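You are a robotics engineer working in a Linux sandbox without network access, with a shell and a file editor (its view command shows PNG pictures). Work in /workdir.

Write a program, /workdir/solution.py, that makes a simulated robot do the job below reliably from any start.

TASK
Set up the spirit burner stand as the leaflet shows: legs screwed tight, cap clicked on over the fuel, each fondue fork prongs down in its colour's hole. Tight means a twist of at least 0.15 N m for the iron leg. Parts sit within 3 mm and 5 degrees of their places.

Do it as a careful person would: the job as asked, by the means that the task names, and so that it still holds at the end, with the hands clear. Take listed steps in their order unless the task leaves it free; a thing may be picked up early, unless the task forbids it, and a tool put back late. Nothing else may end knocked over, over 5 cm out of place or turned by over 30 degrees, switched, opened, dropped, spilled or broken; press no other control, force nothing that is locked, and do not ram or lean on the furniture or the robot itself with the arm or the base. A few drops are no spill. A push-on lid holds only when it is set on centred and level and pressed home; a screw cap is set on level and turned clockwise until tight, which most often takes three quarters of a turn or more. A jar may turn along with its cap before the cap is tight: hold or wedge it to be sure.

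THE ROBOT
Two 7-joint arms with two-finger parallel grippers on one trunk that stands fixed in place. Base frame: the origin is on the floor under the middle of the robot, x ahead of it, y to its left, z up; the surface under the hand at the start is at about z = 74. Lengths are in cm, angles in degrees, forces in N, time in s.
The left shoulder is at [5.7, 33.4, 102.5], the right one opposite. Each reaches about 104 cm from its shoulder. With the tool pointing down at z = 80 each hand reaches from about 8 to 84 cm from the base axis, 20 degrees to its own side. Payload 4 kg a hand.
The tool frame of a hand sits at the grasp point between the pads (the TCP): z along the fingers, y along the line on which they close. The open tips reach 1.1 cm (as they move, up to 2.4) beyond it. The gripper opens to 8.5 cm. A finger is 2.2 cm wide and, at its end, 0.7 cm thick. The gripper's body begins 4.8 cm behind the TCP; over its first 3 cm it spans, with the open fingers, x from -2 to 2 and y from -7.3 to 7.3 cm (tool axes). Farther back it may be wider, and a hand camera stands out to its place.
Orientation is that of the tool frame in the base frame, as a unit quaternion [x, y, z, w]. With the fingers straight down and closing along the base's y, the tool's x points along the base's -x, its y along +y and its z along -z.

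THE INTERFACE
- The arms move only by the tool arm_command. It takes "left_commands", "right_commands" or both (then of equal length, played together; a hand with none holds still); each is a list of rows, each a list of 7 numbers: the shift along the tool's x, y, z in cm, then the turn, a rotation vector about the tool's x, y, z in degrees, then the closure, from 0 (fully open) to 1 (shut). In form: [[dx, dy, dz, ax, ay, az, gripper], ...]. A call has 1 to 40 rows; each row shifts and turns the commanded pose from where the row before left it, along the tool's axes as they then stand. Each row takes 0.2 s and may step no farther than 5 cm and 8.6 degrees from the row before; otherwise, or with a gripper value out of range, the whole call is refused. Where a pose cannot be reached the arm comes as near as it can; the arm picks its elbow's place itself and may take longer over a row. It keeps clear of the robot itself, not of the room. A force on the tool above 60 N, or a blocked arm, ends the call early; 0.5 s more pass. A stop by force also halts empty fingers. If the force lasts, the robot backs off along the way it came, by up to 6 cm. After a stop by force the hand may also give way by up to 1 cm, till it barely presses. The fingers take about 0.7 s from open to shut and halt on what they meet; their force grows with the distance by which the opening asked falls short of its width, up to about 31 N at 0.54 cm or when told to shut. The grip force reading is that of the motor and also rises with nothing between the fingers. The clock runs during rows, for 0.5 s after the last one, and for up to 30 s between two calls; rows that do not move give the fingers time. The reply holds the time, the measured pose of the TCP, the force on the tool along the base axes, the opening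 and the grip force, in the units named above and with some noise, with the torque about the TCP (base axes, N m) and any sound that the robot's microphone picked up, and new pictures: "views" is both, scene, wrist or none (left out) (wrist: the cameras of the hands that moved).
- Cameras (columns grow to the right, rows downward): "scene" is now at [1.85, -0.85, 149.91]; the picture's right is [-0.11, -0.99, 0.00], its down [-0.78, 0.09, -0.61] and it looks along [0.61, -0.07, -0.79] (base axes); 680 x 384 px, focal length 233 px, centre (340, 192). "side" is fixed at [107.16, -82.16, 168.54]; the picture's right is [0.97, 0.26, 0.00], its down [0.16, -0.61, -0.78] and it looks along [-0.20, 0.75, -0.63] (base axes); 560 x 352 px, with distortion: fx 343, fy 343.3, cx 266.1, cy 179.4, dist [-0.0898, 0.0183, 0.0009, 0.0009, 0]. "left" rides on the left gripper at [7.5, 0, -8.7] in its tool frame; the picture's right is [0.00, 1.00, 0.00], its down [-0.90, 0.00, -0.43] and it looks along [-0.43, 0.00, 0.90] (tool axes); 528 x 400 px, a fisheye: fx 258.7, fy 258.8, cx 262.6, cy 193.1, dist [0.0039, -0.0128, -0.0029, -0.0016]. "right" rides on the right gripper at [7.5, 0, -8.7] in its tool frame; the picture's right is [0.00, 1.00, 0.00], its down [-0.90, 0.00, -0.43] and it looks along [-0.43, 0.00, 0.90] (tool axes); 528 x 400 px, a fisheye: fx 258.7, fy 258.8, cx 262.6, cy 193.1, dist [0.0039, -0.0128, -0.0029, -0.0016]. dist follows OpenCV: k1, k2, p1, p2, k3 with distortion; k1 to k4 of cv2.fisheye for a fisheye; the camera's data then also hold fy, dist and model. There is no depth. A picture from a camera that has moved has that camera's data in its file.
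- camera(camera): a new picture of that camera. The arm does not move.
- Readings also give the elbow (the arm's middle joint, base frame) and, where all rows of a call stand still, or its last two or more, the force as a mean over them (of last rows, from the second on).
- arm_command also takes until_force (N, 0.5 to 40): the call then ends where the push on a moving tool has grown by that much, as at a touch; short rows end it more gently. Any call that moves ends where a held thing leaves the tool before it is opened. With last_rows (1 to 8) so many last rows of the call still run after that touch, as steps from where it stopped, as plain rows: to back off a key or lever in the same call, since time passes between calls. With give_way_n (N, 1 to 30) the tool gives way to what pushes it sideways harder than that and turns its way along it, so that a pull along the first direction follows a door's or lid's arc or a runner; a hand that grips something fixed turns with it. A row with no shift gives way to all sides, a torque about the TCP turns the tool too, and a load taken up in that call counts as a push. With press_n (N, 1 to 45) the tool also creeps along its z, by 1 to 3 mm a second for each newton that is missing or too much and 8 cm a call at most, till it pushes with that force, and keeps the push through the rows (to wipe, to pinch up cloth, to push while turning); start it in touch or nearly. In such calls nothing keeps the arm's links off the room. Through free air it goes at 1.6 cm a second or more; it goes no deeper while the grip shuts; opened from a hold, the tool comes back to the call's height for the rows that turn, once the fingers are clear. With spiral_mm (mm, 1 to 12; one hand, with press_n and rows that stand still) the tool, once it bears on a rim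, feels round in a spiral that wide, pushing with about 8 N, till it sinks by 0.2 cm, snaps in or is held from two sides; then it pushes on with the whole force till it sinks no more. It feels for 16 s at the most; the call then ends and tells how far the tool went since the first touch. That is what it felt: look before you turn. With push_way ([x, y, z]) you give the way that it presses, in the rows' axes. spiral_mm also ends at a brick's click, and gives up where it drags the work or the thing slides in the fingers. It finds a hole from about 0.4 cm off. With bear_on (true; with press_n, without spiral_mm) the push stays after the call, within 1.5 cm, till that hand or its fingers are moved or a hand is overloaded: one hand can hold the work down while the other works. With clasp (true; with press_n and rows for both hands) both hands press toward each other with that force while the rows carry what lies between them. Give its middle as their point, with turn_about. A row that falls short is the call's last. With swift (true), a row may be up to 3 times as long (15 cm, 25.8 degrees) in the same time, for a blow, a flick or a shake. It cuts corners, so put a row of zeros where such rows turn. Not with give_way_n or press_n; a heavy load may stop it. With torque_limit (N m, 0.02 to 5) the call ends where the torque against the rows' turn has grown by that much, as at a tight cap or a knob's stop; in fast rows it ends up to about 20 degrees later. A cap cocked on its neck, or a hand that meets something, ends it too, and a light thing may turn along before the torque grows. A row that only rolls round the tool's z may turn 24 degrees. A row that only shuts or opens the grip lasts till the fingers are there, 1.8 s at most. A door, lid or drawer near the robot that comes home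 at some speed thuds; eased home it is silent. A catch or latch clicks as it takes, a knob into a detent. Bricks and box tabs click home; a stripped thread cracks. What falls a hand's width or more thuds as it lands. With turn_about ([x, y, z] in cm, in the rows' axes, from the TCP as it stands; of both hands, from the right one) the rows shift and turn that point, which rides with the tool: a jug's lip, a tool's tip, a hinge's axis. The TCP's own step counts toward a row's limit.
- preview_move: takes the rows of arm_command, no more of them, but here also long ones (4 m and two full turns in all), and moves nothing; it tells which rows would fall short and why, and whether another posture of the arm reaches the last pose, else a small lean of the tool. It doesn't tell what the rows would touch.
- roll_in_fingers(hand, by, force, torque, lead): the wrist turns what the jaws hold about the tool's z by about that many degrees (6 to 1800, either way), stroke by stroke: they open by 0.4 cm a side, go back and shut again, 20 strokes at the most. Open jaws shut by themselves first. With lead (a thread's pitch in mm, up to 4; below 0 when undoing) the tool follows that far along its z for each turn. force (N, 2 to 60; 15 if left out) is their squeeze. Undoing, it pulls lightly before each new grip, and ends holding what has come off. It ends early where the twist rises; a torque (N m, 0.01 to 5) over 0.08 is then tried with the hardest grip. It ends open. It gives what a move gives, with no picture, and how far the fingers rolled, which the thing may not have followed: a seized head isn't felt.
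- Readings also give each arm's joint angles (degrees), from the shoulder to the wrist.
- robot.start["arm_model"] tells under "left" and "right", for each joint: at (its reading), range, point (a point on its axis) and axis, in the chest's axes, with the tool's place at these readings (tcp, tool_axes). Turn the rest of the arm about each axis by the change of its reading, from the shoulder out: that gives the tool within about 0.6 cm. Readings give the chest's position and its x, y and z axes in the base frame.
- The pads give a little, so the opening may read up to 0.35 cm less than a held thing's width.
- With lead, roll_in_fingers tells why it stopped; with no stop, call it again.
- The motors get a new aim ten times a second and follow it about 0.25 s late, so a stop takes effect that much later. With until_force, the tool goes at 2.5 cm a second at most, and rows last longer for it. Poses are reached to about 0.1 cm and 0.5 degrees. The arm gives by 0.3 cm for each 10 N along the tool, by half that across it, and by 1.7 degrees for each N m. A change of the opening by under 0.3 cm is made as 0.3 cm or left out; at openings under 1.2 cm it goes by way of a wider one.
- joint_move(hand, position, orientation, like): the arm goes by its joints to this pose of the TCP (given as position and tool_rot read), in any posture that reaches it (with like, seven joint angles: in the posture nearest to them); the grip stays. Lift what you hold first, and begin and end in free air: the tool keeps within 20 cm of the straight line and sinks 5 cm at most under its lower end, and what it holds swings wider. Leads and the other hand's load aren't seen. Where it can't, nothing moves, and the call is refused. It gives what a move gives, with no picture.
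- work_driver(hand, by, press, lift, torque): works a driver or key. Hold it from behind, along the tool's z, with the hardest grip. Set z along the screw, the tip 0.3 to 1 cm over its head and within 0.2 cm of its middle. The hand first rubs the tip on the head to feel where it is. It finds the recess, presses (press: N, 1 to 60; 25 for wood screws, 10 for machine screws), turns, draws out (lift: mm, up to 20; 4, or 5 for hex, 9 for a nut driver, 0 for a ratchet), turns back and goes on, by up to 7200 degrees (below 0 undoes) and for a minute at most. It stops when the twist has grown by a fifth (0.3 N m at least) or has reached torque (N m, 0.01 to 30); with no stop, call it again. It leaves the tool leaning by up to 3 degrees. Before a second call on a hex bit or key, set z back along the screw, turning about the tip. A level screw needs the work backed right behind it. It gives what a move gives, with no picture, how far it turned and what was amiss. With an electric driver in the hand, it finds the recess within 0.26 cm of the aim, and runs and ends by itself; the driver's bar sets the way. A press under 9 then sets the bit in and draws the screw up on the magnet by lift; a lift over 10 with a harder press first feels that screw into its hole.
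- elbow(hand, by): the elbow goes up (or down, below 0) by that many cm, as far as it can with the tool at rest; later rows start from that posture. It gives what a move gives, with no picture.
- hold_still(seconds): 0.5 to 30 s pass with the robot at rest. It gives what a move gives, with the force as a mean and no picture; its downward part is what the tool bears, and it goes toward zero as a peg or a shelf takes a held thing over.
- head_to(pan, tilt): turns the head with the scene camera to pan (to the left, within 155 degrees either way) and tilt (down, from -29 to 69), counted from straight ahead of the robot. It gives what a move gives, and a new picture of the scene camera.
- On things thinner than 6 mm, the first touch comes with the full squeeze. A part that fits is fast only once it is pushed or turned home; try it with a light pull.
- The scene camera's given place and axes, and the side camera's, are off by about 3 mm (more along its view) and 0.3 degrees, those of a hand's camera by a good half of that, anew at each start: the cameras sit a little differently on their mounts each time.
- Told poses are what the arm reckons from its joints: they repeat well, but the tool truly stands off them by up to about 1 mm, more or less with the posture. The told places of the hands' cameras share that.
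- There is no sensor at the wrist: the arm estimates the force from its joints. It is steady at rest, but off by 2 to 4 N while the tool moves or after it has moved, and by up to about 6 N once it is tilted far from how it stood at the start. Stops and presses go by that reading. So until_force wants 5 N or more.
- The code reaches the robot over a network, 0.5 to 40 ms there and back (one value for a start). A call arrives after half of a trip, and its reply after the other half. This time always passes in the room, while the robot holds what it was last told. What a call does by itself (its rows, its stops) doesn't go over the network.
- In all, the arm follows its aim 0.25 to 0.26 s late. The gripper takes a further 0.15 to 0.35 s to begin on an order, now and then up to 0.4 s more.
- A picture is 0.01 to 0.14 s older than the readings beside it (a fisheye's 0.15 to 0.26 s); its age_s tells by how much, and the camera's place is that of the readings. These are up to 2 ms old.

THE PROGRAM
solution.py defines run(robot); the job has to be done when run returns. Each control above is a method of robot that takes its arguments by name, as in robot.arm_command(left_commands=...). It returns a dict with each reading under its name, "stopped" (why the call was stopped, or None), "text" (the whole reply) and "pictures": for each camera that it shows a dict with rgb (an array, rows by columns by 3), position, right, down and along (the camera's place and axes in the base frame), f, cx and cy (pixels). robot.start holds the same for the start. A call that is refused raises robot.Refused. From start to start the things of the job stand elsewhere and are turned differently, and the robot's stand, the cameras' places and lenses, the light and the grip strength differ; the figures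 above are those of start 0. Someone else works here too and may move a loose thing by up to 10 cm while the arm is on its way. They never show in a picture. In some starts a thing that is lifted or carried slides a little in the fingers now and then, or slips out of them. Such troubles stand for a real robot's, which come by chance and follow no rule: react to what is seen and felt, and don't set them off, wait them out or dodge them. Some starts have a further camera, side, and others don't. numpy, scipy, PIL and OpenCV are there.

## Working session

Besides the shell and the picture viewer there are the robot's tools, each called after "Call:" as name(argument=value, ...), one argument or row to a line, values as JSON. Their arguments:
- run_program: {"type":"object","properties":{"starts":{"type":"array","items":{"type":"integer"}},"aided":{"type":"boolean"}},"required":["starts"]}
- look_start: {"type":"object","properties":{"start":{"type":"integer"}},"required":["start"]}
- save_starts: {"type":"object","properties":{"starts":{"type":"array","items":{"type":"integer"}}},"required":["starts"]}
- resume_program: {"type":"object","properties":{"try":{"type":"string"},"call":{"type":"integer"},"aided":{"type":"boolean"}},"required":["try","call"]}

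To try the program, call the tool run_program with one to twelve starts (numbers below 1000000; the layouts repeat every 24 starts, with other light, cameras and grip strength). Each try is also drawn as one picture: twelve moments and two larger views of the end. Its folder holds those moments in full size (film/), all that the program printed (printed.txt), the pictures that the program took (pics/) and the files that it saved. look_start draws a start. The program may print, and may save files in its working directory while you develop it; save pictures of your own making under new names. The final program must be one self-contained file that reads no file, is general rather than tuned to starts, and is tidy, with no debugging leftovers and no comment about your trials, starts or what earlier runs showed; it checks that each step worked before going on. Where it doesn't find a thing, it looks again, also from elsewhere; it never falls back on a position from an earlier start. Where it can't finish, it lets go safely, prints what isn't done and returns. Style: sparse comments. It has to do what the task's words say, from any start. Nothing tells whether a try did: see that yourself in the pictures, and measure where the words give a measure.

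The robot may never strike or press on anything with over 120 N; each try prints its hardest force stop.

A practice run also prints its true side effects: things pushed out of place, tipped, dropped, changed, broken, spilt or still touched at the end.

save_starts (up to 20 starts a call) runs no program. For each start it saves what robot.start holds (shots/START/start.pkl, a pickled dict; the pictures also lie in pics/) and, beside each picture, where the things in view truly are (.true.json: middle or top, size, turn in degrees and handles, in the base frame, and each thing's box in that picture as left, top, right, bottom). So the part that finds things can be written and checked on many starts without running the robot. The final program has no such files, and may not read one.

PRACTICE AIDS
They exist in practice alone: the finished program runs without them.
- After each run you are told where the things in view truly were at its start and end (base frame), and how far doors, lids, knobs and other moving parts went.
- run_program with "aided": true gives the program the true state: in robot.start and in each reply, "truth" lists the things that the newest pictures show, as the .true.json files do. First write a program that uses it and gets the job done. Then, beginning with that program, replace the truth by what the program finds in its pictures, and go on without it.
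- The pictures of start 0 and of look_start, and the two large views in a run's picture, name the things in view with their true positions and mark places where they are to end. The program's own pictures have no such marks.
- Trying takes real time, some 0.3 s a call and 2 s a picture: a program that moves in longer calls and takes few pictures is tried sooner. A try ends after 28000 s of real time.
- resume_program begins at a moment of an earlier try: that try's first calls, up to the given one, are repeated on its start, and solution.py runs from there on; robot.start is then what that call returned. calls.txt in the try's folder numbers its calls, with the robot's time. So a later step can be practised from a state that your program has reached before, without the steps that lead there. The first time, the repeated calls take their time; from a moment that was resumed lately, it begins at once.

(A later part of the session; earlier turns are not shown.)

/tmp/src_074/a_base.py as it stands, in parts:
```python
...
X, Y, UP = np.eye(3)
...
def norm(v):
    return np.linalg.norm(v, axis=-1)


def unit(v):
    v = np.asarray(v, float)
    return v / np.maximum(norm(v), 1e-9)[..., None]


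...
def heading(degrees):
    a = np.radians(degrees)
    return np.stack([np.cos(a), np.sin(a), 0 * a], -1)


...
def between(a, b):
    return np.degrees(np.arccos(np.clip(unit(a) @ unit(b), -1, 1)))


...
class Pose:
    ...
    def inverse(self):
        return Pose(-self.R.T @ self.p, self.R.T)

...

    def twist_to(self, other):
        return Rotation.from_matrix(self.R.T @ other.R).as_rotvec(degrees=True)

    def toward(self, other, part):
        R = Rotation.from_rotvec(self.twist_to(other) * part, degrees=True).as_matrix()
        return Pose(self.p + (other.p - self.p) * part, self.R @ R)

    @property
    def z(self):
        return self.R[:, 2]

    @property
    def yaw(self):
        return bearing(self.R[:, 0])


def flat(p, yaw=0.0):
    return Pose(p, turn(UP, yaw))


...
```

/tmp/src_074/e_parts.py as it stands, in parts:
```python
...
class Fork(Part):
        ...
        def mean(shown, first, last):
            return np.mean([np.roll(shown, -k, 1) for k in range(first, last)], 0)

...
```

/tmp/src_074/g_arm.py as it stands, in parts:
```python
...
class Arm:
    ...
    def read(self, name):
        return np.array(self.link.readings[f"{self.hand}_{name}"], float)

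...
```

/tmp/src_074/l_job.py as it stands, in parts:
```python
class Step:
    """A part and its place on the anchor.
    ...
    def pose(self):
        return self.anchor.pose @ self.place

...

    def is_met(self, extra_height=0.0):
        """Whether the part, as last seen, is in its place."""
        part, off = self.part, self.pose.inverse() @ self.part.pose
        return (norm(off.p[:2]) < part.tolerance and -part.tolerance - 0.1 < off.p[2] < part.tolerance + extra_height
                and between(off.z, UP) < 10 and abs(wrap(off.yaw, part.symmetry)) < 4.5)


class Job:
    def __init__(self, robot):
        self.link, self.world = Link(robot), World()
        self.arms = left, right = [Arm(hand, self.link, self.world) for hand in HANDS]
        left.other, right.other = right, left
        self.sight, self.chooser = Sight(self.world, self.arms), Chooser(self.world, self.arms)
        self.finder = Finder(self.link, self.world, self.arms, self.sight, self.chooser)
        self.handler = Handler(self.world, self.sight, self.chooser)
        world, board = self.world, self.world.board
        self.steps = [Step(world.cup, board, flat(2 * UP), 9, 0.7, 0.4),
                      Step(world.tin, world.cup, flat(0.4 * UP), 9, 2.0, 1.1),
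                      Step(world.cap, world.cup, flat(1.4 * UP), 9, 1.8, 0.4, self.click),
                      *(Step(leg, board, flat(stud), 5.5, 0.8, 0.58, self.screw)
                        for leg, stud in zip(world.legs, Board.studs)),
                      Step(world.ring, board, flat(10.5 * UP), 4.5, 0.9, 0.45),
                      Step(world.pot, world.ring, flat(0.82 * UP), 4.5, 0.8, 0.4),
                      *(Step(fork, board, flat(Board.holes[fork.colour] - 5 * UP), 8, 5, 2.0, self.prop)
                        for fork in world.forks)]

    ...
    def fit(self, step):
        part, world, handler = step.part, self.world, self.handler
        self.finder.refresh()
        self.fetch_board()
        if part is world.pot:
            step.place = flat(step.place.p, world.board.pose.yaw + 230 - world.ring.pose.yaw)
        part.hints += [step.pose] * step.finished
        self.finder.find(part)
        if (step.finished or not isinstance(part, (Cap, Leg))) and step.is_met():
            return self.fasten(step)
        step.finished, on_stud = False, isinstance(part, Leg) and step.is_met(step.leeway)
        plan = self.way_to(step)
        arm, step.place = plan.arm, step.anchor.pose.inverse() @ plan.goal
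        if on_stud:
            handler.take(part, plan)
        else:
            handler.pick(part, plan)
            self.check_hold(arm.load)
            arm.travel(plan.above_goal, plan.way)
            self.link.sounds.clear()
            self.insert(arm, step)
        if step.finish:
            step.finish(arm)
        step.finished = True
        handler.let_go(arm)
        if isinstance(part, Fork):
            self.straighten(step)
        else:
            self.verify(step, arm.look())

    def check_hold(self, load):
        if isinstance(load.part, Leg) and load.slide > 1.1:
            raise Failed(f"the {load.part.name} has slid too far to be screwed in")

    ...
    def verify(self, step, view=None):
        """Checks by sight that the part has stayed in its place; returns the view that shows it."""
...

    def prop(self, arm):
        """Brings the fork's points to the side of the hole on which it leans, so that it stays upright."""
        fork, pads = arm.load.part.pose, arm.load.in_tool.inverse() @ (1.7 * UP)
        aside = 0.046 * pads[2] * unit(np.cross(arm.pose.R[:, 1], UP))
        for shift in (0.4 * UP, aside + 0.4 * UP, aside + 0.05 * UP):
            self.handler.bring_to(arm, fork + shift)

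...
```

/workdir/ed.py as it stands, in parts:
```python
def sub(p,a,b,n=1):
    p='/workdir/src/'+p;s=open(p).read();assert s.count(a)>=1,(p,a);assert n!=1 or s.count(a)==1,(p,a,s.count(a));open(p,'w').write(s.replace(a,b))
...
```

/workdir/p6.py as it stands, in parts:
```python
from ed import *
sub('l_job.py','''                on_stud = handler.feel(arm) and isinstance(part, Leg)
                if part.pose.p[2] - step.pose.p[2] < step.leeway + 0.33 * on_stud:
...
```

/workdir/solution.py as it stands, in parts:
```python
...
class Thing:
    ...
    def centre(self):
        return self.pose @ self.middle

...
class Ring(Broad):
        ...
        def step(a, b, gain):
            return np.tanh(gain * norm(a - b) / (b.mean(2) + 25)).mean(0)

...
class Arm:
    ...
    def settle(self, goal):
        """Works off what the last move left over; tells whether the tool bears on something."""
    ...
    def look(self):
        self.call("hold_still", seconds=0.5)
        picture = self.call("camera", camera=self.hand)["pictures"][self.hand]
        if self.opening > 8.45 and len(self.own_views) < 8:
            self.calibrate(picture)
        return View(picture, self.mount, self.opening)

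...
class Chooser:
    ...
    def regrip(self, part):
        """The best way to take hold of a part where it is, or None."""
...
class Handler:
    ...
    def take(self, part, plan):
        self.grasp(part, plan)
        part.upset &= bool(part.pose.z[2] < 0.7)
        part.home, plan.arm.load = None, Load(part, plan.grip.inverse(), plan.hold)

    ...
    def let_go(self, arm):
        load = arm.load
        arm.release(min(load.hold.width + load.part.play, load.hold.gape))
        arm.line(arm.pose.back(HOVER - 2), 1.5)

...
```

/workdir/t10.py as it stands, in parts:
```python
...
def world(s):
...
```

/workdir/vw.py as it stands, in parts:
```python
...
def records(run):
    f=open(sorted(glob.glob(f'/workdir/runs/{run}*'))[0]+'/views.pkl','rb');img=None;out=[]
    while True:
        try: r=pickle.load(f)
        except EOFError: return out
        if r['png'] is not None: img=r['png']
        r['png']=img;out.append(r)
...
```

```bash
cd /workdir && cat > t124.py <<'EOF'
from vw import *
rows=[]
for d in sorted(glob.glob('runs/*/views.pkl')):
    run=d.split('/')[1];R=records(run)
    for i,r in enumerate(R):
        if r['name']=='caquelon' and r['kind']=='locate' and r['pose'][0][2]>85 and r['pose'][1][2,2]>0.999:
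            prev=[q for q in R[:i] if q['name']=='caquelon']
            if not prev or prev[-1]['kind']!='fit': continue
            h=prev[-1];T=Pose(*h['tool']);P=Pose(*h['pose']);F=Pose(*r['pose']);B=Pose(*r['world']['board'])
            rings=[q for q in R[:i] if q['name']=='pot ring' and q['kind']=='fit'];G=Pose(*rings[-1]['pose']) if rings else B
            out=unit((T.p-P.p)*[1,1,0]);side=np.cross(UP,out);fr=np.c_[out,side]
            tilt=np.degrees(P.z@fr)
            later=[Pose(*q['pose']).p-Pose(*q['world']['board']).p for q in R[i+1:] if q['name']=='caquelon' and q['kind']=='locate']
            tr=None
            if r['truth']:
                t={x['name']:x for x in r['truth']}
                tr=t.get('small caquelon')
            rows.append(np.r_[(F.p-B.p)@fr,(G.p-B.p)@fr,tilt,between(T.z,-UP),(later[-1]@fr if later else [np.nan]*2),r['score']])
            if len(rows)==1: print(tr)
A=np.array(rows);np.set_printoptions(precision=2,suppress=True,linewidth=150)
print(len(A));print('final(out,side) ring(out,side) tilt(out,side) tooltilt later score');print(np.nanmean(A,0));print(np.nanstd(A,0));print(A[np.argsort(-np.hypot(A[:,0],A[:,1]))[:14]])
print(np.corrcoef(A[:,:7].T)[:2])
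EOF
python t124.py; grep -h "LOWERED caquelon" runs/0[56]*/log.txt | awk '{$1="";$2="";print}' | head -12
```

```text
{'name': 'small caquelon', 'centre': [42.9, 2.2, 88.9], 'size': [19.8, 12.9, 6.8], 'yaw': -132.0, 'tilt': 0, 'foot_top_z': [85.5, 92.3]}
66
final(out,side) ring(out,side) tilt(out,side) tooltilt later score
[-0.04 -0.05 -0.06 -0.03  0.1  -0.28  4.36  0.01  0.03  0.82]
[0.95 0.41 0.05 0.09 1.96 2.99 6.95 0.12 0.13 0.09]
[[ -4.73  -0.5   -0.09  -0.1   -4.23 -11.09  12.2    0.02   0.09   0.9 ]
 [  4.62   0.98  -0.    -0.07  -8.2   -3.68   8.87   0.1   -0.11   0.89]
 [  3.11  -0.26  -0.19   0.     1.35  -1.22   0.73   0.01  -0.22   0.83]
 [  1.83  -1.63   0.09  -0.07   0.78   9.96   9.28  -0.06   0.     0.85]
 [ -1.     1.67  -0.13  -0.04   0.28   0.25   0.52   0.01   0.17   0.83]
 [  0.94  -1.6    0.    -0.04  12.27 -17.68  19.52   0.14  -0.03   0.88]
 [ -0.22  -0.87  -0.08   0.01   2.83  -0.32  12.01   0.18  -0.04   0.81]
 [ -0.54  -0.12  -0.13  -0.07  -0.26   0.78   0.31  -0.2   -0.05   0.88]
 [ -0.43   0.13  -0.11   0.06   0.33  -0.22   0.3   -0.06  -0.15   0.67]
 [ -0.36   0.19  -0.09   0.08   0.09  -0.26  11.72  -0.21  -0.05   0.67]
 [ -0.2   -0.24   0.    -0.13   0.44   0.02   1.19  -0.16  -0.08   0.86]
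 [ -0.25   0.18  -0.1    0.09  -0.18   0.01  12.22  -0.27  -0.1    0.74]
 [ -0.16  -0.25  -0.09  -0.09  -0.39   0.25   0.56  -0.07   0.16   0.88]
 [ -0.25   0.14  -0.03   0.1   -0.2   -0.19   0.35  -0.06  -0.     0.73]]
[[ 1.    0.01  0.16  0.03 -0.01  0.17  0.01]
 [ 0.01  1.   -0.21  0.25 -0.54  0.18 -0.14]]
  LOWERED caquelon 0.26 off [ 0.04 -0.03] F [0.5 0. 0.1]
  LOWERED caquelon 0.10 off [ 0.04 -0.04] F [-0.7 -0.8 -2.6]
  LOWERED caquelon 0.17 off [0.04 0.04] F [-0.8 0.8 -2. ]
  LOWERED caquelon 0.23 off [ 0.09 -0.09] F [-0.1 -0.1 -1.5]
  LOWERED caquelon 0.17 off [ 0.01 -0.03] F [ 0.7 2.3 -2.3]
  LOWERED caquelon 0.12 off [-0.01 0.03] F [-1.7 3.9 -1.5]
  LOWERED caquelon 0.16 off [-0. -0.02] F [-2.3 -1.9 -2.1]
  LOWERED caquelon 0.11 off [-0.06 -0.06] F [ 0. -0.3 -2.7]
  LOWERED caquelon 0.16 off [0.06 0. ] F [ 1.9 -0.4 -3.6]
  LOWERED caquelon 0.21 off [-0.05 -0.04] F [-0.7 1.2 -1.5]
  LOWERED caquelon 0.16 off [-0.03 0.07] F [-0.6 -1.3 0.3]
  LOWERED caquelon 0.19 off [-0.04 0.05] F [ 1.4 1.4 -1.8]
```

```bash
cd /workdir && python - <<'EOF'
s=open('/workdir/t124.py').read()
a=s.index("            tr=None");
s=s[:a]+'''            tr=[np.nan]*4
            if norm((F.p-B.p)[:2])>0.7: continue
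            if r['truth']:
                t={x['name']:x for x in r['truth']}
                if 'small caquelon' in t and 'fondue board' in t:
                    p=np.array(t['small caquelon']['centre'])-3.49*heading(t['small caquelon']['yaw']);b=np.array(t['fondue board']['centre'])-3.76*heading(t['fondue board']['yaw'])
                    tr=np.r_[(p-b)@fr,((F.p-B.p)-(p-b))@np.c_[unit((Pose(*r['cam']).p-F.p)*[1,1,0]),np.cross(UP,unit((Pose(*r['cam']).p-F.p)*[1,1,0]))]]
            rows.append(np.r_[(F.p-B.p)@fr,tr,(G.p-B.p)@fr,tilt,between(T.z,-UP),(later[-1]@fr if later else [np.nan]*2),r['score']])
A=np.array(rows);np.set_printoptions(precision=2,suppress=True,linewidth=150)
print(len(A),np.isfinite(A[:,2]).sum());print('own(out,side) true(out,side) err(cam) ring(out,side) tilt(out,side) tooltilt later(out,side) score');print(np.nanmean(A,0));print(np.nanstd(A,0));print(A[np.argsort(-np.nan_to_num(np.hypot(A[:,2],A[:,3])))[:10]])
G=A[np.isfinite(A).all(1)];print(np.corrcoef(G.T)[2:4]);print('later err',(G[:,11:13]-G[:,2:4]).std(0),'first err',(G[:,0:2]-G[:,2:4]).std(0),(G[:,0:2]-G[:,2:4]).mean(0))
'''
open('/workdir/t124.py','w').write(s)
EOF
python t124.py
```

```text
59 58
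own(out,side) true(out,side) err(cam) ring(out,side) tilt(out,side) tooltilt later(out,side) score
[-0.13 -0.02 -0.    0.01 -0.18  0.01 -0.06 -0.03  0.02  0.09  3.81  0.    0.04  0.82]
[0.11 0.13 0.11 0.11 0.07 0.07 0.05 0.09 0.36 0.86 6.82 0.13 0.13 0.09]
[[-0.54 -0.12 -0.32  0.05 -0.28  0.05 -0.13 -0.07 -0.26  0.78  0.31 -0.2  -0.05  0.88]
 [-0.36  0.19 -0.27 -0.06 -0.25  0.06 -0.09  0.08  0.09 -0.26 11.72 -0.21 -0.05  0.67]
 [ 0.01 -0.07  0.26 -0.01 -0.21  0.16 -0.07 -0.13  0.15 -0.25  0.49  0.2   0.07  0.74]
 [-0.16 -0.25  0.03 -0.26 -0.17  0.08 -0.09 -0.09 -0.39  0.25  0.56 -0.07  0.16  0.88]
 [-0.03  0.01  0.18  0.19 -0.27  0.05 -0.03  0.03  0.33 -0.15  0.45   nan   nan  0.65]
 [-0.43  0.13 -0.24 -0.04 -0.25 -0.04 -0.11  0.06  0.33 -0.22  0.3  -0.06 -0.15  0.67]
 [-0.25 -0.01 -0.15  0.19 -0.22 -0.05 -0.08 -0.08 -0.28  0.49  0.16 -0.    0.33  0.7 ]
 [-0.08 -0.15  0.16 -0.15 -0.15  0.19 -0.07 -0.09 -0.22 -0.14  0.42  0.02  0.01  0.75]
 [ 0.    0.01  0.18 -0.12 -0.22 -0.06 -0.14 -0.03 -0.37 -0.    0.3   0.13 -0.08  0.85]
 [-0.07  0.02  0.03  0.22 -0.22 -0.05  0.   -0.01 -0.1  -0.25  0.25  0.03  0.17  0.88]]
[[ 0.75 -0.01  1.    0.    0.01  0.1   0.15  0.02 -0.17 -0.1  -0.18  0.63  0.24  0.01]
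 [-0.03  0.33  0.    1.   -0.26 -0.16 -0.13  0.1  -0.08  0.04 -0.13  0.1   0.64 -0.1 ]]
later err [0.1 0.1] first err [0.08 0.14] [-0.12 -0.03]
```

```bash
cd /workdir && python - <<'EOF'
from ed import *
sub('l_job.py','Step(world.pot, world.ring, flat(0.82 * UP), 4.5, 0.8, 0.4)','Step(world.pot, world.ring, flat(1.0 * UP), 4.3, 0.62, 0.25)')
sub('l_job.py','''    def is_met(self, extra_height=0.0):
        """Whether the part, as last seen, is in its place."""
        part, off = self.part, self.pose.inverse() @ self.part.pose
''','''    @property
    def off(self):
        return self.pose.inverse() @ self.part.pose

    def is_met(self, extra_height=0.0):
        """Whether the part, as last seen, is in its place."""
        part, off = self.part, self.off
''')
sub('l_job.py','''            self.verify(step, arm.look())

    def check_hold''','''            self.verify(step, arm.look())
        if part is world.pot:
            self.centre(step)

    def check_hold''')
sub('l_job.py','''    def prop(self, arm):''','''    def centre(self, step):
        """While the caquelon stands well off its place in the ring, takes it by its rim and slides it there."""
        while (norm(step.off.p[:2]) > 0.19 or abs(step.off.yaw) > 3) and step.regrips < 3:
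            plan = self.chooser.regrip(step.part)
            if not plan:
                return
            step.regrips += 1
            self.handler.take(step.part, plan)
            plan.arm.settle(step.pose @ plan.grip)
            self.handler.let_go(plan.arm)
            self.verify(step, plan.arm.look())

    def prop(self, arm):''')
EOF
grep -n "def yaw" -A 3 src/a_base.py; grep -n "def bearing" -A 3 src/a_base.py; cat src/*.py | awk 'length>120'
./mk.sh 8 && sed -i 's/norm(step.off.p\[:2\]) > 0.19 or abs(step.off.yaw) > 3) and step.regrips < 3/norm(step.off.p[:2]) > 0.19 or step.regrips < 2) and step.regrips < 3/' solution.py && grep -n "step.regrips < 2" solution.py
```

```text
95:    def yaw(self):
96-        return bearing(self.R[:, 0])
97-
98-
40:def bearing(v):
41-    return np.degrees(np.arctan2(v[1], v[0]))
42-
43-
2746:        while (norm(step.off.p[:2]) > 0.19 or step.regrips < 2) and step.regrips < 3:
```

Call:
run_program(
  starts=[1180,1183,1186,1189,1192,1195,1198,1199],
  aided=true,
)

```text
start 1180: the program ran to its end; ended at 1180 s after 620 calls; force stops 0; side effects: none; picture: runs/075_start1180/film.png
truly, at the start (base frame, cm): fondue board middle [59.6, 3.6, 77.5], turned 99.0 degrees; burner cup middle [55.0, -43.0, 75.2], turned -16.0 degrees; fuel tin middle [76.5, -41.8, 75.4], turned -121.0 degrees; pot ring middle [42.6, 35.4, 74.7], turned -13.0 degrees; small caquelon middle [75.9, 34.2, 77.4], turned -88.0 degrees; red dipping fork middle [61.9, -17.4, 76.1], turned -83.0 degrees; yellow dipping fork middle [62.4, -21.6, 76.1], turned -83.0 degrees; green dipping fork middle [62.9, -25.8, 76.1], turned -83.0 degrees; blue dipping fork middle [63.4, -29.9, 76.1], turned -83.0 degrees; iron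 leg middle [31.8, 8.0, 75.3], turned 48.0 degrees; iron leg middle [57.6, 35.7, 75.3], turned -67.0 degrees; iron leg middle [76.9, 13.4, 75.3], turned 9.0 degrees; burner cap middle [82.4, -27.8, 75.1], turned 145.0 degrees; fork rest middle [60.6, -23.9, 75.0], turned -83.0 degrees
truly, at the end (base frame, cm): fondue board middle [59.0, 3.5, 77.5], turned 96.0 degrees; burner cup middle [59.5, -0.2, 77.2], turned 21.0 degrees; fuel tin middle [59.5, -0.2, 77.8], turned -87.0 degrees; pot ring middle [59.4, -0.3, 85.3], turned 96.0 degrees; small caquelon middle [62.3, -2.3, 88.9], turned -32.0 degrees; red dipping fork middle [61.9, -17.4, 76.1], turned -83.0 degrees; yellow dipping fork middle [62.4, -21.6, 76.1], turned -83.0 degrees; green dipping fork middle [62.9, -25.8, 76.1], turned -83.0 degrees; blue dipping fork middle [63.4, -29.9, 76.1], turned -83.0 degrees; iron leg middle [53.1, -0.9, 80.7], turned -139.0 degrees; iron leg middle [63.2, -5.4, 80.7], turned 104.0 degrees; iron leg middle [62.0, 5.6, 80.7], turned 116.0 degrees; burner cap middle [59.5, -0.2, 78.5], turned -148.0 degrees
end 1180 s, cpu 31 s, calls 620

start 1183: the program ran to its end; ended at 1216 s after 654 calls; force stops 0; side effects: none; picture: runs/075_start1183/film.png
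truly, at the start (base frame, cm): fondue board middle [81.9, -9.1, 77.5], turned -12.0 degrees; burner cup middle [52.9, 8.9, 75.2], turned -4.0 degrees; fuel tin middle [46.2, 12.6, 75.4], turned -13.0 degrees; pot ring middle [66.2, -48.0, 74.7], turned -4.0 degrees; small caquelon middle [47.9, -47.5, 77.4], turned 95.0 degrees; red dipping fork middle [68.9, 8.5, 76.1], turned 83.0 degrees; yellow dipping fork middle [69.4, 12.6, 76.1], turned 83.0 degrees; green dipping fork middle [69.9, 16.8, 76.1], turned 83.0 degrees; blue dipping fork middle [70.5, 21.0, 76.1], turned 83.0 degrees; iron leg middle [58.3, -10.3, 75.3], turned 113.0 degrees; iron leg middle [54.7, -22.5, 75.3], turned 38.0 degrees; iron leg middle [68.3, -32.5, 75.3], turned 13.0 degrees; burner cap middle [50.3, 21.8, 75.1], turned -122.0 degrees; leaflet middle [35.0, -13.4, 87.3], turned 86.0 degrees; fork rest middle [71.6, 14.5, 75.0], turned 83.0 degrees
truly, at the end (base frame, cm): fondue board middle [69.2, -9.3, 77.5], turned -11.0 degrees; burner cup middle [65.5, -8.6, 77.2], turned -29.0 degrees; fuel tin middle [65.6, -8.6, 77.8], turned -38.0 degrees; pot ring middle [65.5, -8.6, 85.3], turned -11.0 degrees; small caquelon middle [62.8, -10.6, 88.9], turned -140.0 degrees; red dipping fork middle [68.9, 8.5, 76.1], turned 83.0 degrees; yellow dipping fork middle [69.4, 12.6, 76.1], turned 83.0 degrees; green dipping fork middle [69.9, 16.8, 76.1], turned 83.0 degrees; blue dipping fork middle [70.5, 21.0, 76.1], turned 83.0 degrees; iron leg middle [70.4, -12.8, 80.7], turned 10.0 degrees; iron leg middle [66.8, -2.3, 80.7], turned -51.0 degrees; iron leg middle [59.5, -10.7, 80.7], turned -18.0 degrees; burner cap middle [65.5, -8.6, 78.5], turned -148.0 degrees
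end 1216 s, cpu 32 s, calls 654

start 1186: the program ran to its end; ended at 1162 s after 600 calls; force stops 0; side effects: none; picture: runs/075_start1186/film.png
truly, at the start (base frame, cm): fondue board middle [50.3, 3.4, 77.5], turned -115.0 degrees; burner cup middle [71.7, -27.7, 75.2], turned 24.0 degrees; fuel tin middle [79.3, -23.2, 75.4], turned -153.0 degrees; pot ring middle [57.6, 47.6, 74.7], turned -6.0 degrees; small caquelon middle [80.9, 42.4, 77.4], turned 85.0 degrees; red dipping fork middle [54.0, -17.5, 76.1], turned -85.0 degrees; yellow dipping fork middle [54.4, -21.7, 76.1], turned -85.0 degrees; green dipping fork middle [54.8, -25.9, 76.1], turned -85.0 degrees; blue dipping fork middle [55.2, -30.0, 76.1], turned -85.0 degrees; iron leg middle [72.7, 5.6, 75.3], turned 52.0 degrees; iron leg middle [52.0, 34.0, 75.3], turned 179.0 degrees; iron leg middle [71.9, 21.2, 75.3], turned -99.0 degrees; burner cap middle [62.2, -42.3, 75.1], turned -132.0 degrees; fork rest middle [52.6, -23.9, 75.0], turned -85.0 degrees
truly, at the end (base frame, cm): fondue board middle [50.2, 3.3, 77.5], turned -116.0 degrees; burner cup middle [51.9, 6.7, 77.2], turned 69.0 degrees; fuel tin middle [52.0, 6.8, 77.8], turned -65.0 degrees; pot ring middle [51.8, 6.8, 85.3], turned 4.0 degrees; small caquelon middle [50.3, 10.1, 88.9], turned 115.0 degrees; red dipping fork middle [54.0, -17.5, 76.1], turned -85.0 degrees; yellow dipping fork middle [54.4, -21.7, 76.1], turned -85.0 degrees; green dipping fork middle [54.8, -25.9, 76.1], turned -85.0 degrees; blue dipping fork middle [55.2, -30.0, 76.1], turned -85.0 degrees; iron leg middle [46.6, 3.1, 80.7], turned -58.0 degrees; iron leg middle [51.4, 13.1, 80.7], turned 168.0 degrees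; iron leg middle [57.6, 3.9, 80.7], turned -54.0 degrees; burner cap middle [51.9, 6.7, 78.5], turned -83.0 degrees
219 s: the burner cap has moved
end 1162 s, cpu 28 s, calls 600

start 1189: the program ran to its end; ended at 1176 s after 609 calls; force stops 0; side effects: none; picture: runs/075_start1189/film.png
truly, at the start (base frame, cm): fondue board middle [62.5, -0.9, 77.5], turned 87.0 degrees; burner cup middle [41.2, 29.8, 75.2], turned 167.0 degrees; fuel tin middle [75.5, 40.8, 75.4], turned -117.0 degrees; pot ring middle [79.4, -40.6, 74.7], turned -67.0 degrees; small caquelon middle [41.5, -39.5, 77.4], turned 84.0 degrees; red dipping fork middle [68.3, 17.7, 76.1], turned 89.0 degrees; yellow dipping fork middle [68.4, 21.9, 76.1], turned 89.0 degrees; green dipping fork middle [68.4, 26.1, 76.1], turned 89.0 degrees; blue dipping fork middle [68.5, 30.3, 76.1], turned 89.0 degrees; iron leg middle [85.6, -4.9, 75.3], turned -52.0 degrees; iron leg middle [75.1, -24.1, 75.3], turned -135.0 degrees; iron leg middle [56.9, -24.0, 75.3], turned -12.0 degrees; burner cap middle [46.2, -2.2, 75.1], turned -125.0 degrees; leaflet middle [31.1, -4.5, 87.3], turned 90.0 degrees; fork rest middle [70.4, 24.0, 75.0], turned 89.0 degrees
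truly, at the end (base frame, cm): fondue board middle [62.4, -1.2, 77.5], turned 86.0 degrees; burner cup middle [62.2, -4.9, 77.2], turned 133.0 degrees; fuel tin middle [62.2, -4.9, 77.8], turned -166.0 degrees; pot ring middle [62.1, -4.9, 85.3], turned -34.0 degrees; small caquelon middle [64.6, -7.4, 88.9], turned -42.0 degrees; red dipping fork middle [68.3, 17.7, 76.1], turned 89.0 degrees; yellow dipping fork middle [68.4, 21.9, 76.1], turned 89.0 degrees; green dipping fork middle [68.4, 26.1, 76.1], turned 89.0 degrees; blue dipping fork middle [68.5, 30.3, 76.1], turned 89.0 degrees; iron leg middle [65.7, 0.4, 80.7], turned -96.0 degrees; iron leg middle [65.0, -10.7, 80.7], turned -75.0 degrees; iron leg middle [55.8, -4.5, 80.7], turned -74.0 degrees; burner cap middle [62.2, -4.9, 78.5], turned -147.0 degrees
111 s: the burner cup has moved
end 1176 s, cpu 37 s, calls 609

start 1192: the program ran to its end; ended at 1147 s after 603 calls; force stops 0; side effects: none; picture: runs/075_start1192/film.png
truly, at the start (base frame, cm): fondue board middle [53.1, 0.7, 77.5], turned 97.0 degrees; burner cup middle [70.5, -10.1, 75.2], turned -39.0 degrees; fuel tin middle [83.6, -29.1, 75.4], turned -75.0 degrees; pot ring middle [45.7, 43.9, 74.7], turned 41.0 degrees; small caquelon middle [80.5, 40.0, 77.4], turned 173.0 degrees; red dipping fork middle [58.9, -19.0, 76.1], turned -86.0 degrees; yellow dipping fork middle [59.1, -23.2, 76.1], turned -86.0 degrees; green dipping fork middle [59.4, -27.3, 76.1], turned -86.0 degrees; blue dipping fork middle [59.6, -31.5, 76.1], turned -86.0 degrees; iron leg middle [57.0, 21.2, 75.3], turned 59.0 degrees; iron leg middle [71.3, 5.6, 75.3], turned 168.0 degrees; iron leg middle [39.0, 22.0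, 75.3], turned 129.0 degrees; burner cap middle [77.9, -42.5, 75.1], turned 26.0 degrees; fork rest middle [57.3, -25.4, 75.0], turned -86.0 degrees
truly, at the end (base frame, cm): fondue board middle [53.1, 0.7, 77.5], turned 97.0 degrees; burner cup middle [53.5, -3.0, 77.2], turned -18.0 degrees; fuel tin middle [53.6, -2.9, 77.8], turned 37.0 degrees; pot ring middle [53.6, -3.1, 85.3], turned 97.0 degrees; small caquelon middle [56.4, -4.9, 88.9], turned -33.0 degrees; red dipping fork middle [58.9, -19.0, 76.1], turned -86.0 degrees; yellow dipping fork middle [59.1, -23.2, 76.1], turned -86.0 degrees; green dipping fork middle [59.4, -27.3, 76.1], turned -86.0 degrees; blue dipping fork middle [59.6, -31.5, 76.1], turned -86.0 degrees; iron leg middle [57.3, -8.2, 80.7], turned 73.0 degrees; iron leg middle [56.0, 2.8, 80.7], turned 99.0 degrees; iron leg middle [47.2, -3.8, 80.7], turned 33.0 degrees; burner cap middle [53.5, -3.0, 78.5], turned 119.0 degrees
end 1147 s, cpu 30 s, calls 603

start 1195: the program ran to its end; ended at 1185 s after 621 calls; force stops 0; side effects: none; picture: runs/075_start1195/film.png
truly, at the start (base frame, cm): fondue board middle [61.6, -3.3, 77.5], turned 39.0 degrees; burner cup middle [48.4, 19.5, 75.2], turned -145.0 degrees; fuel tin middle [48.0, 30.5, 75.4], turned 8.0 degrees; pot ring middle [76.7, -44.7, 74.7], turned -46.0 degrees; small caquelon middle [50.1, -41.6, 77.4], turned 81.0 degrees; red dipping fork middle [67.3, 21.4, 76.1], turned 78.0 degrees; yellow dipping fork middle [68.2, 25.5, 76.1], turned 78.0 degrees; green dipping fork middle [69.0, 29.6, 76.1], turned 78.0 degrees; blue dipping fork middle [69.8, 33.7, 76.1], turned 78.0 degrees; iron leg middle [84.1, -10.3, 75.3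], turned 33.0 degrees; iron leg middle [69.6, -25.3, 75.3], turned -44.0 degrees; iron leg middle [51.4, -23.6, 78.7], turned 77.0 degrees; burner cap middle [38.4, 26.8, 75.1], turned -165.0 degrees; leaflet middle [33.2, -3.5, 87.3], turned 91.0 degrees; fork rest middle [70.5, 27.1, 75.0], turned 78.0 degrees
truly, at the end (base frame, cm): fondue board middle [61.6, -3.4, 77.5], turned 39.0 degrees; burner cup middle [58.8, -5.7, 77.2], turned -152.0 degrees; fuel tin middle [58.8, -5.7, 77.8], turned -11.0 degrees; pot ring middle [58.7, -5.8, 85.3], turned 39.0 degrees; small caquelon middle [58.5, -9.5, 88.9], turned -90.0 degrees; red dipping fork middle [67.3, 21.4, 76.1], turned 78.0 degrees; yellow dipping fork middle [68.2, 25.5, 76.1], turned 78.0 degrees; green dipping fork middle [69.0, 29.6, 76.1], turned 78.0 degrees; blue dipping fork middle [69.8, 33.7, 76.1], turned 78.0 degrees; iron leg middle [56.4, -11.7, 80.7], turned 23.0 degrees; iron leg middle [65.0, -4.8, 80.7], turned -38.0 degrees; iron leg middle [54.7, -0.7, 80.7], turned 104.0 degrees; burner cap middle [58.8, -5.7, 78.5], turned 159.0 degrees
end 1185 s, cpu 33 s, calls 621

start 1198: the program ran to its end; ended at 1149 s after 586 calls; force stops 0; side effects: none; picture: runs/075_start1198/film.png
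truly, at the start (base frame, cm): fondue board middle [59.9, 4.0, 77.5], turned 89.0 degrees; burner cup middle [76.8, 17.6, 75.2], turned -137.0 degrees; fuel tin middle [76.6, -3.8, 75.4], turned 42.0 degrees; pot ring middle [61.4, 38.8, 74.7], turned -86.0 degrees; small caquelon middle [85.4, 44.6, 77.4], turned 123.0 degrees; red dipping fork middle [54.3, -19.4, 76.1], turned -112.0 degrees; yellow dipping fork middle [52.7, -23.3, 76.1], turned -112.0 degrees; green dipping fork middle [51.1, -27.1, 76.1], turned -112.0 degrees; blue dipping fork middle [49.5, -31.0, 76.1], turned -112.0 degrees; iron leg middle [38.0, 19.5, 75.3], turned -150.0 degrees; iron leg middle [65.4, 24.0, 75.3], turned 173.0 degrees; iron leg middle [42.3, 7.9, 75.3], turned 116.0 degrees; burner cap middle [75.4, -38.4, 75.1], turned -9.0 degrees; fork rest middle [50.0, -24.4, 75.0], turned -112.0 degrees
truly, at the end (base frame, cm): fondue board middle [59.6, 4.1, 77.5], turned 88.0 degrees; fuel tin middle [59.4, 0.5, 77.8], turned 100.0 degrees; pot ring middle [59.4, 0.3, 85.3], turned -152.0 degrees; small caquelon middle [62.2, -1.9, 88.9], turned -42.0 degrees; red dipping fork middle [54.3, -19.4, 76.1], turned -112.0 degrees; yellow dipping fork middle [52.7, -23.3, 76.1], turned -112.0 degrees; green dipping fork middle [51.1, -27.1, 76.1], turned -112.0 degrees; blue dipping fork middle [49.5, -31.0, 76.1], turned -112.0 degrees; iron leg middle [53.1, 0.6, 80.7], turned 67.0 degrees; iron leg middle [62.9, 5.8, 80.7], turned 170.0 degrees; iron leg middle [62.5, -5.3, 80.7], turned 133.0 degrees; burner cap middle [59.5, 0.4, 78.5], turned 33.0 degrees
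113 s: the burner cup has moved
end 1149 s, cpu 36 s, calls 586

start 1199: the program ran to its end; ended at 1145 s after 610 calls; force stops 0; side effects: none; picture: runs/075_start1199/film.png
truly, at the start (base frame, cm): fondue board middle [61.6, 0.1, 77.5], turned -93.0 degrees; burner cup middle [90.8, -27.5, 75.2], turned -111.0 degrees; fuel tin middle [78.9, 3.8, 75.4], turned -11.0 degrees; pot ring middle [54.9, 41.3, 74.7], turned 47.0 degrees; small caquelon middle [80.9, 43.4, 77.4], turned -50.0 degrees; red dipping fork middle [64.8, -20.8, 76.1], turned -84.0 degrees; yellow dipping fork middle [65.2, -24.9, 76.1], turned -84.0 degrees; green dipping fork middle [65.6, -29.1, 76.1], turned -84.0 degrees; blue dipping fork middle [66.0, -33.3, 76.1], turned -84.0 degrees; iron leg middle [75.6, 19.5, 75.3], turned 86.0 degrees; iron leg middle [61.0, 25.3, 75.3], turned 159.0 degrees; iron leg middle [47.1, -1.3, 75.3], turned 98.0 degrees; burner cap middle [58.5, -43.6, 75.1], turned -58.0 degrees; fork rest middle [63.4, -27.2, 75.0], turned -84.0 degrees
truly, at the end (base frame, cm): fondue board middle [61.6, 0.3, 77.5], turned -93.0 degrees; burner cup middle [61.8, 4.0, 77.2], turned -18.0 degrees; fuel tin middle [61.9, 4.1, 77.8], turned 31.0 degrees; pot ring middle [61.8, 4.1, 85.3], turned 27.0 degrees; small caquelon middle [59.2, 6.3, 88.9], turned 137.0 degrees; red dipping fork middle [64.8, -20.8, 76.1], turned -84.0 degrees; yellow dipping fork middle [65.2, -24.9, 76.1], turned -84.0 degrees; green dipping fork middle [65.6, -29.1, 76.1], turned -84.0 degrees; blue dipping fork middle [66.0, -33.3, 76.1], turned -84.0 degrees; iron leg middle [68.1, 3.7, 80.7], turned 90.0 degrees; iron leg middle [58.8, 9.7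, 80.7], turned 91.0 degrees; iron leg middle [58.3, -1.4, 80.7], turned 79.0 degrees; burner cap middle [61.8, 4.0, 78.5], turned -15.0 degrees
end 1145 s, cpu 30 s, calls 610
```

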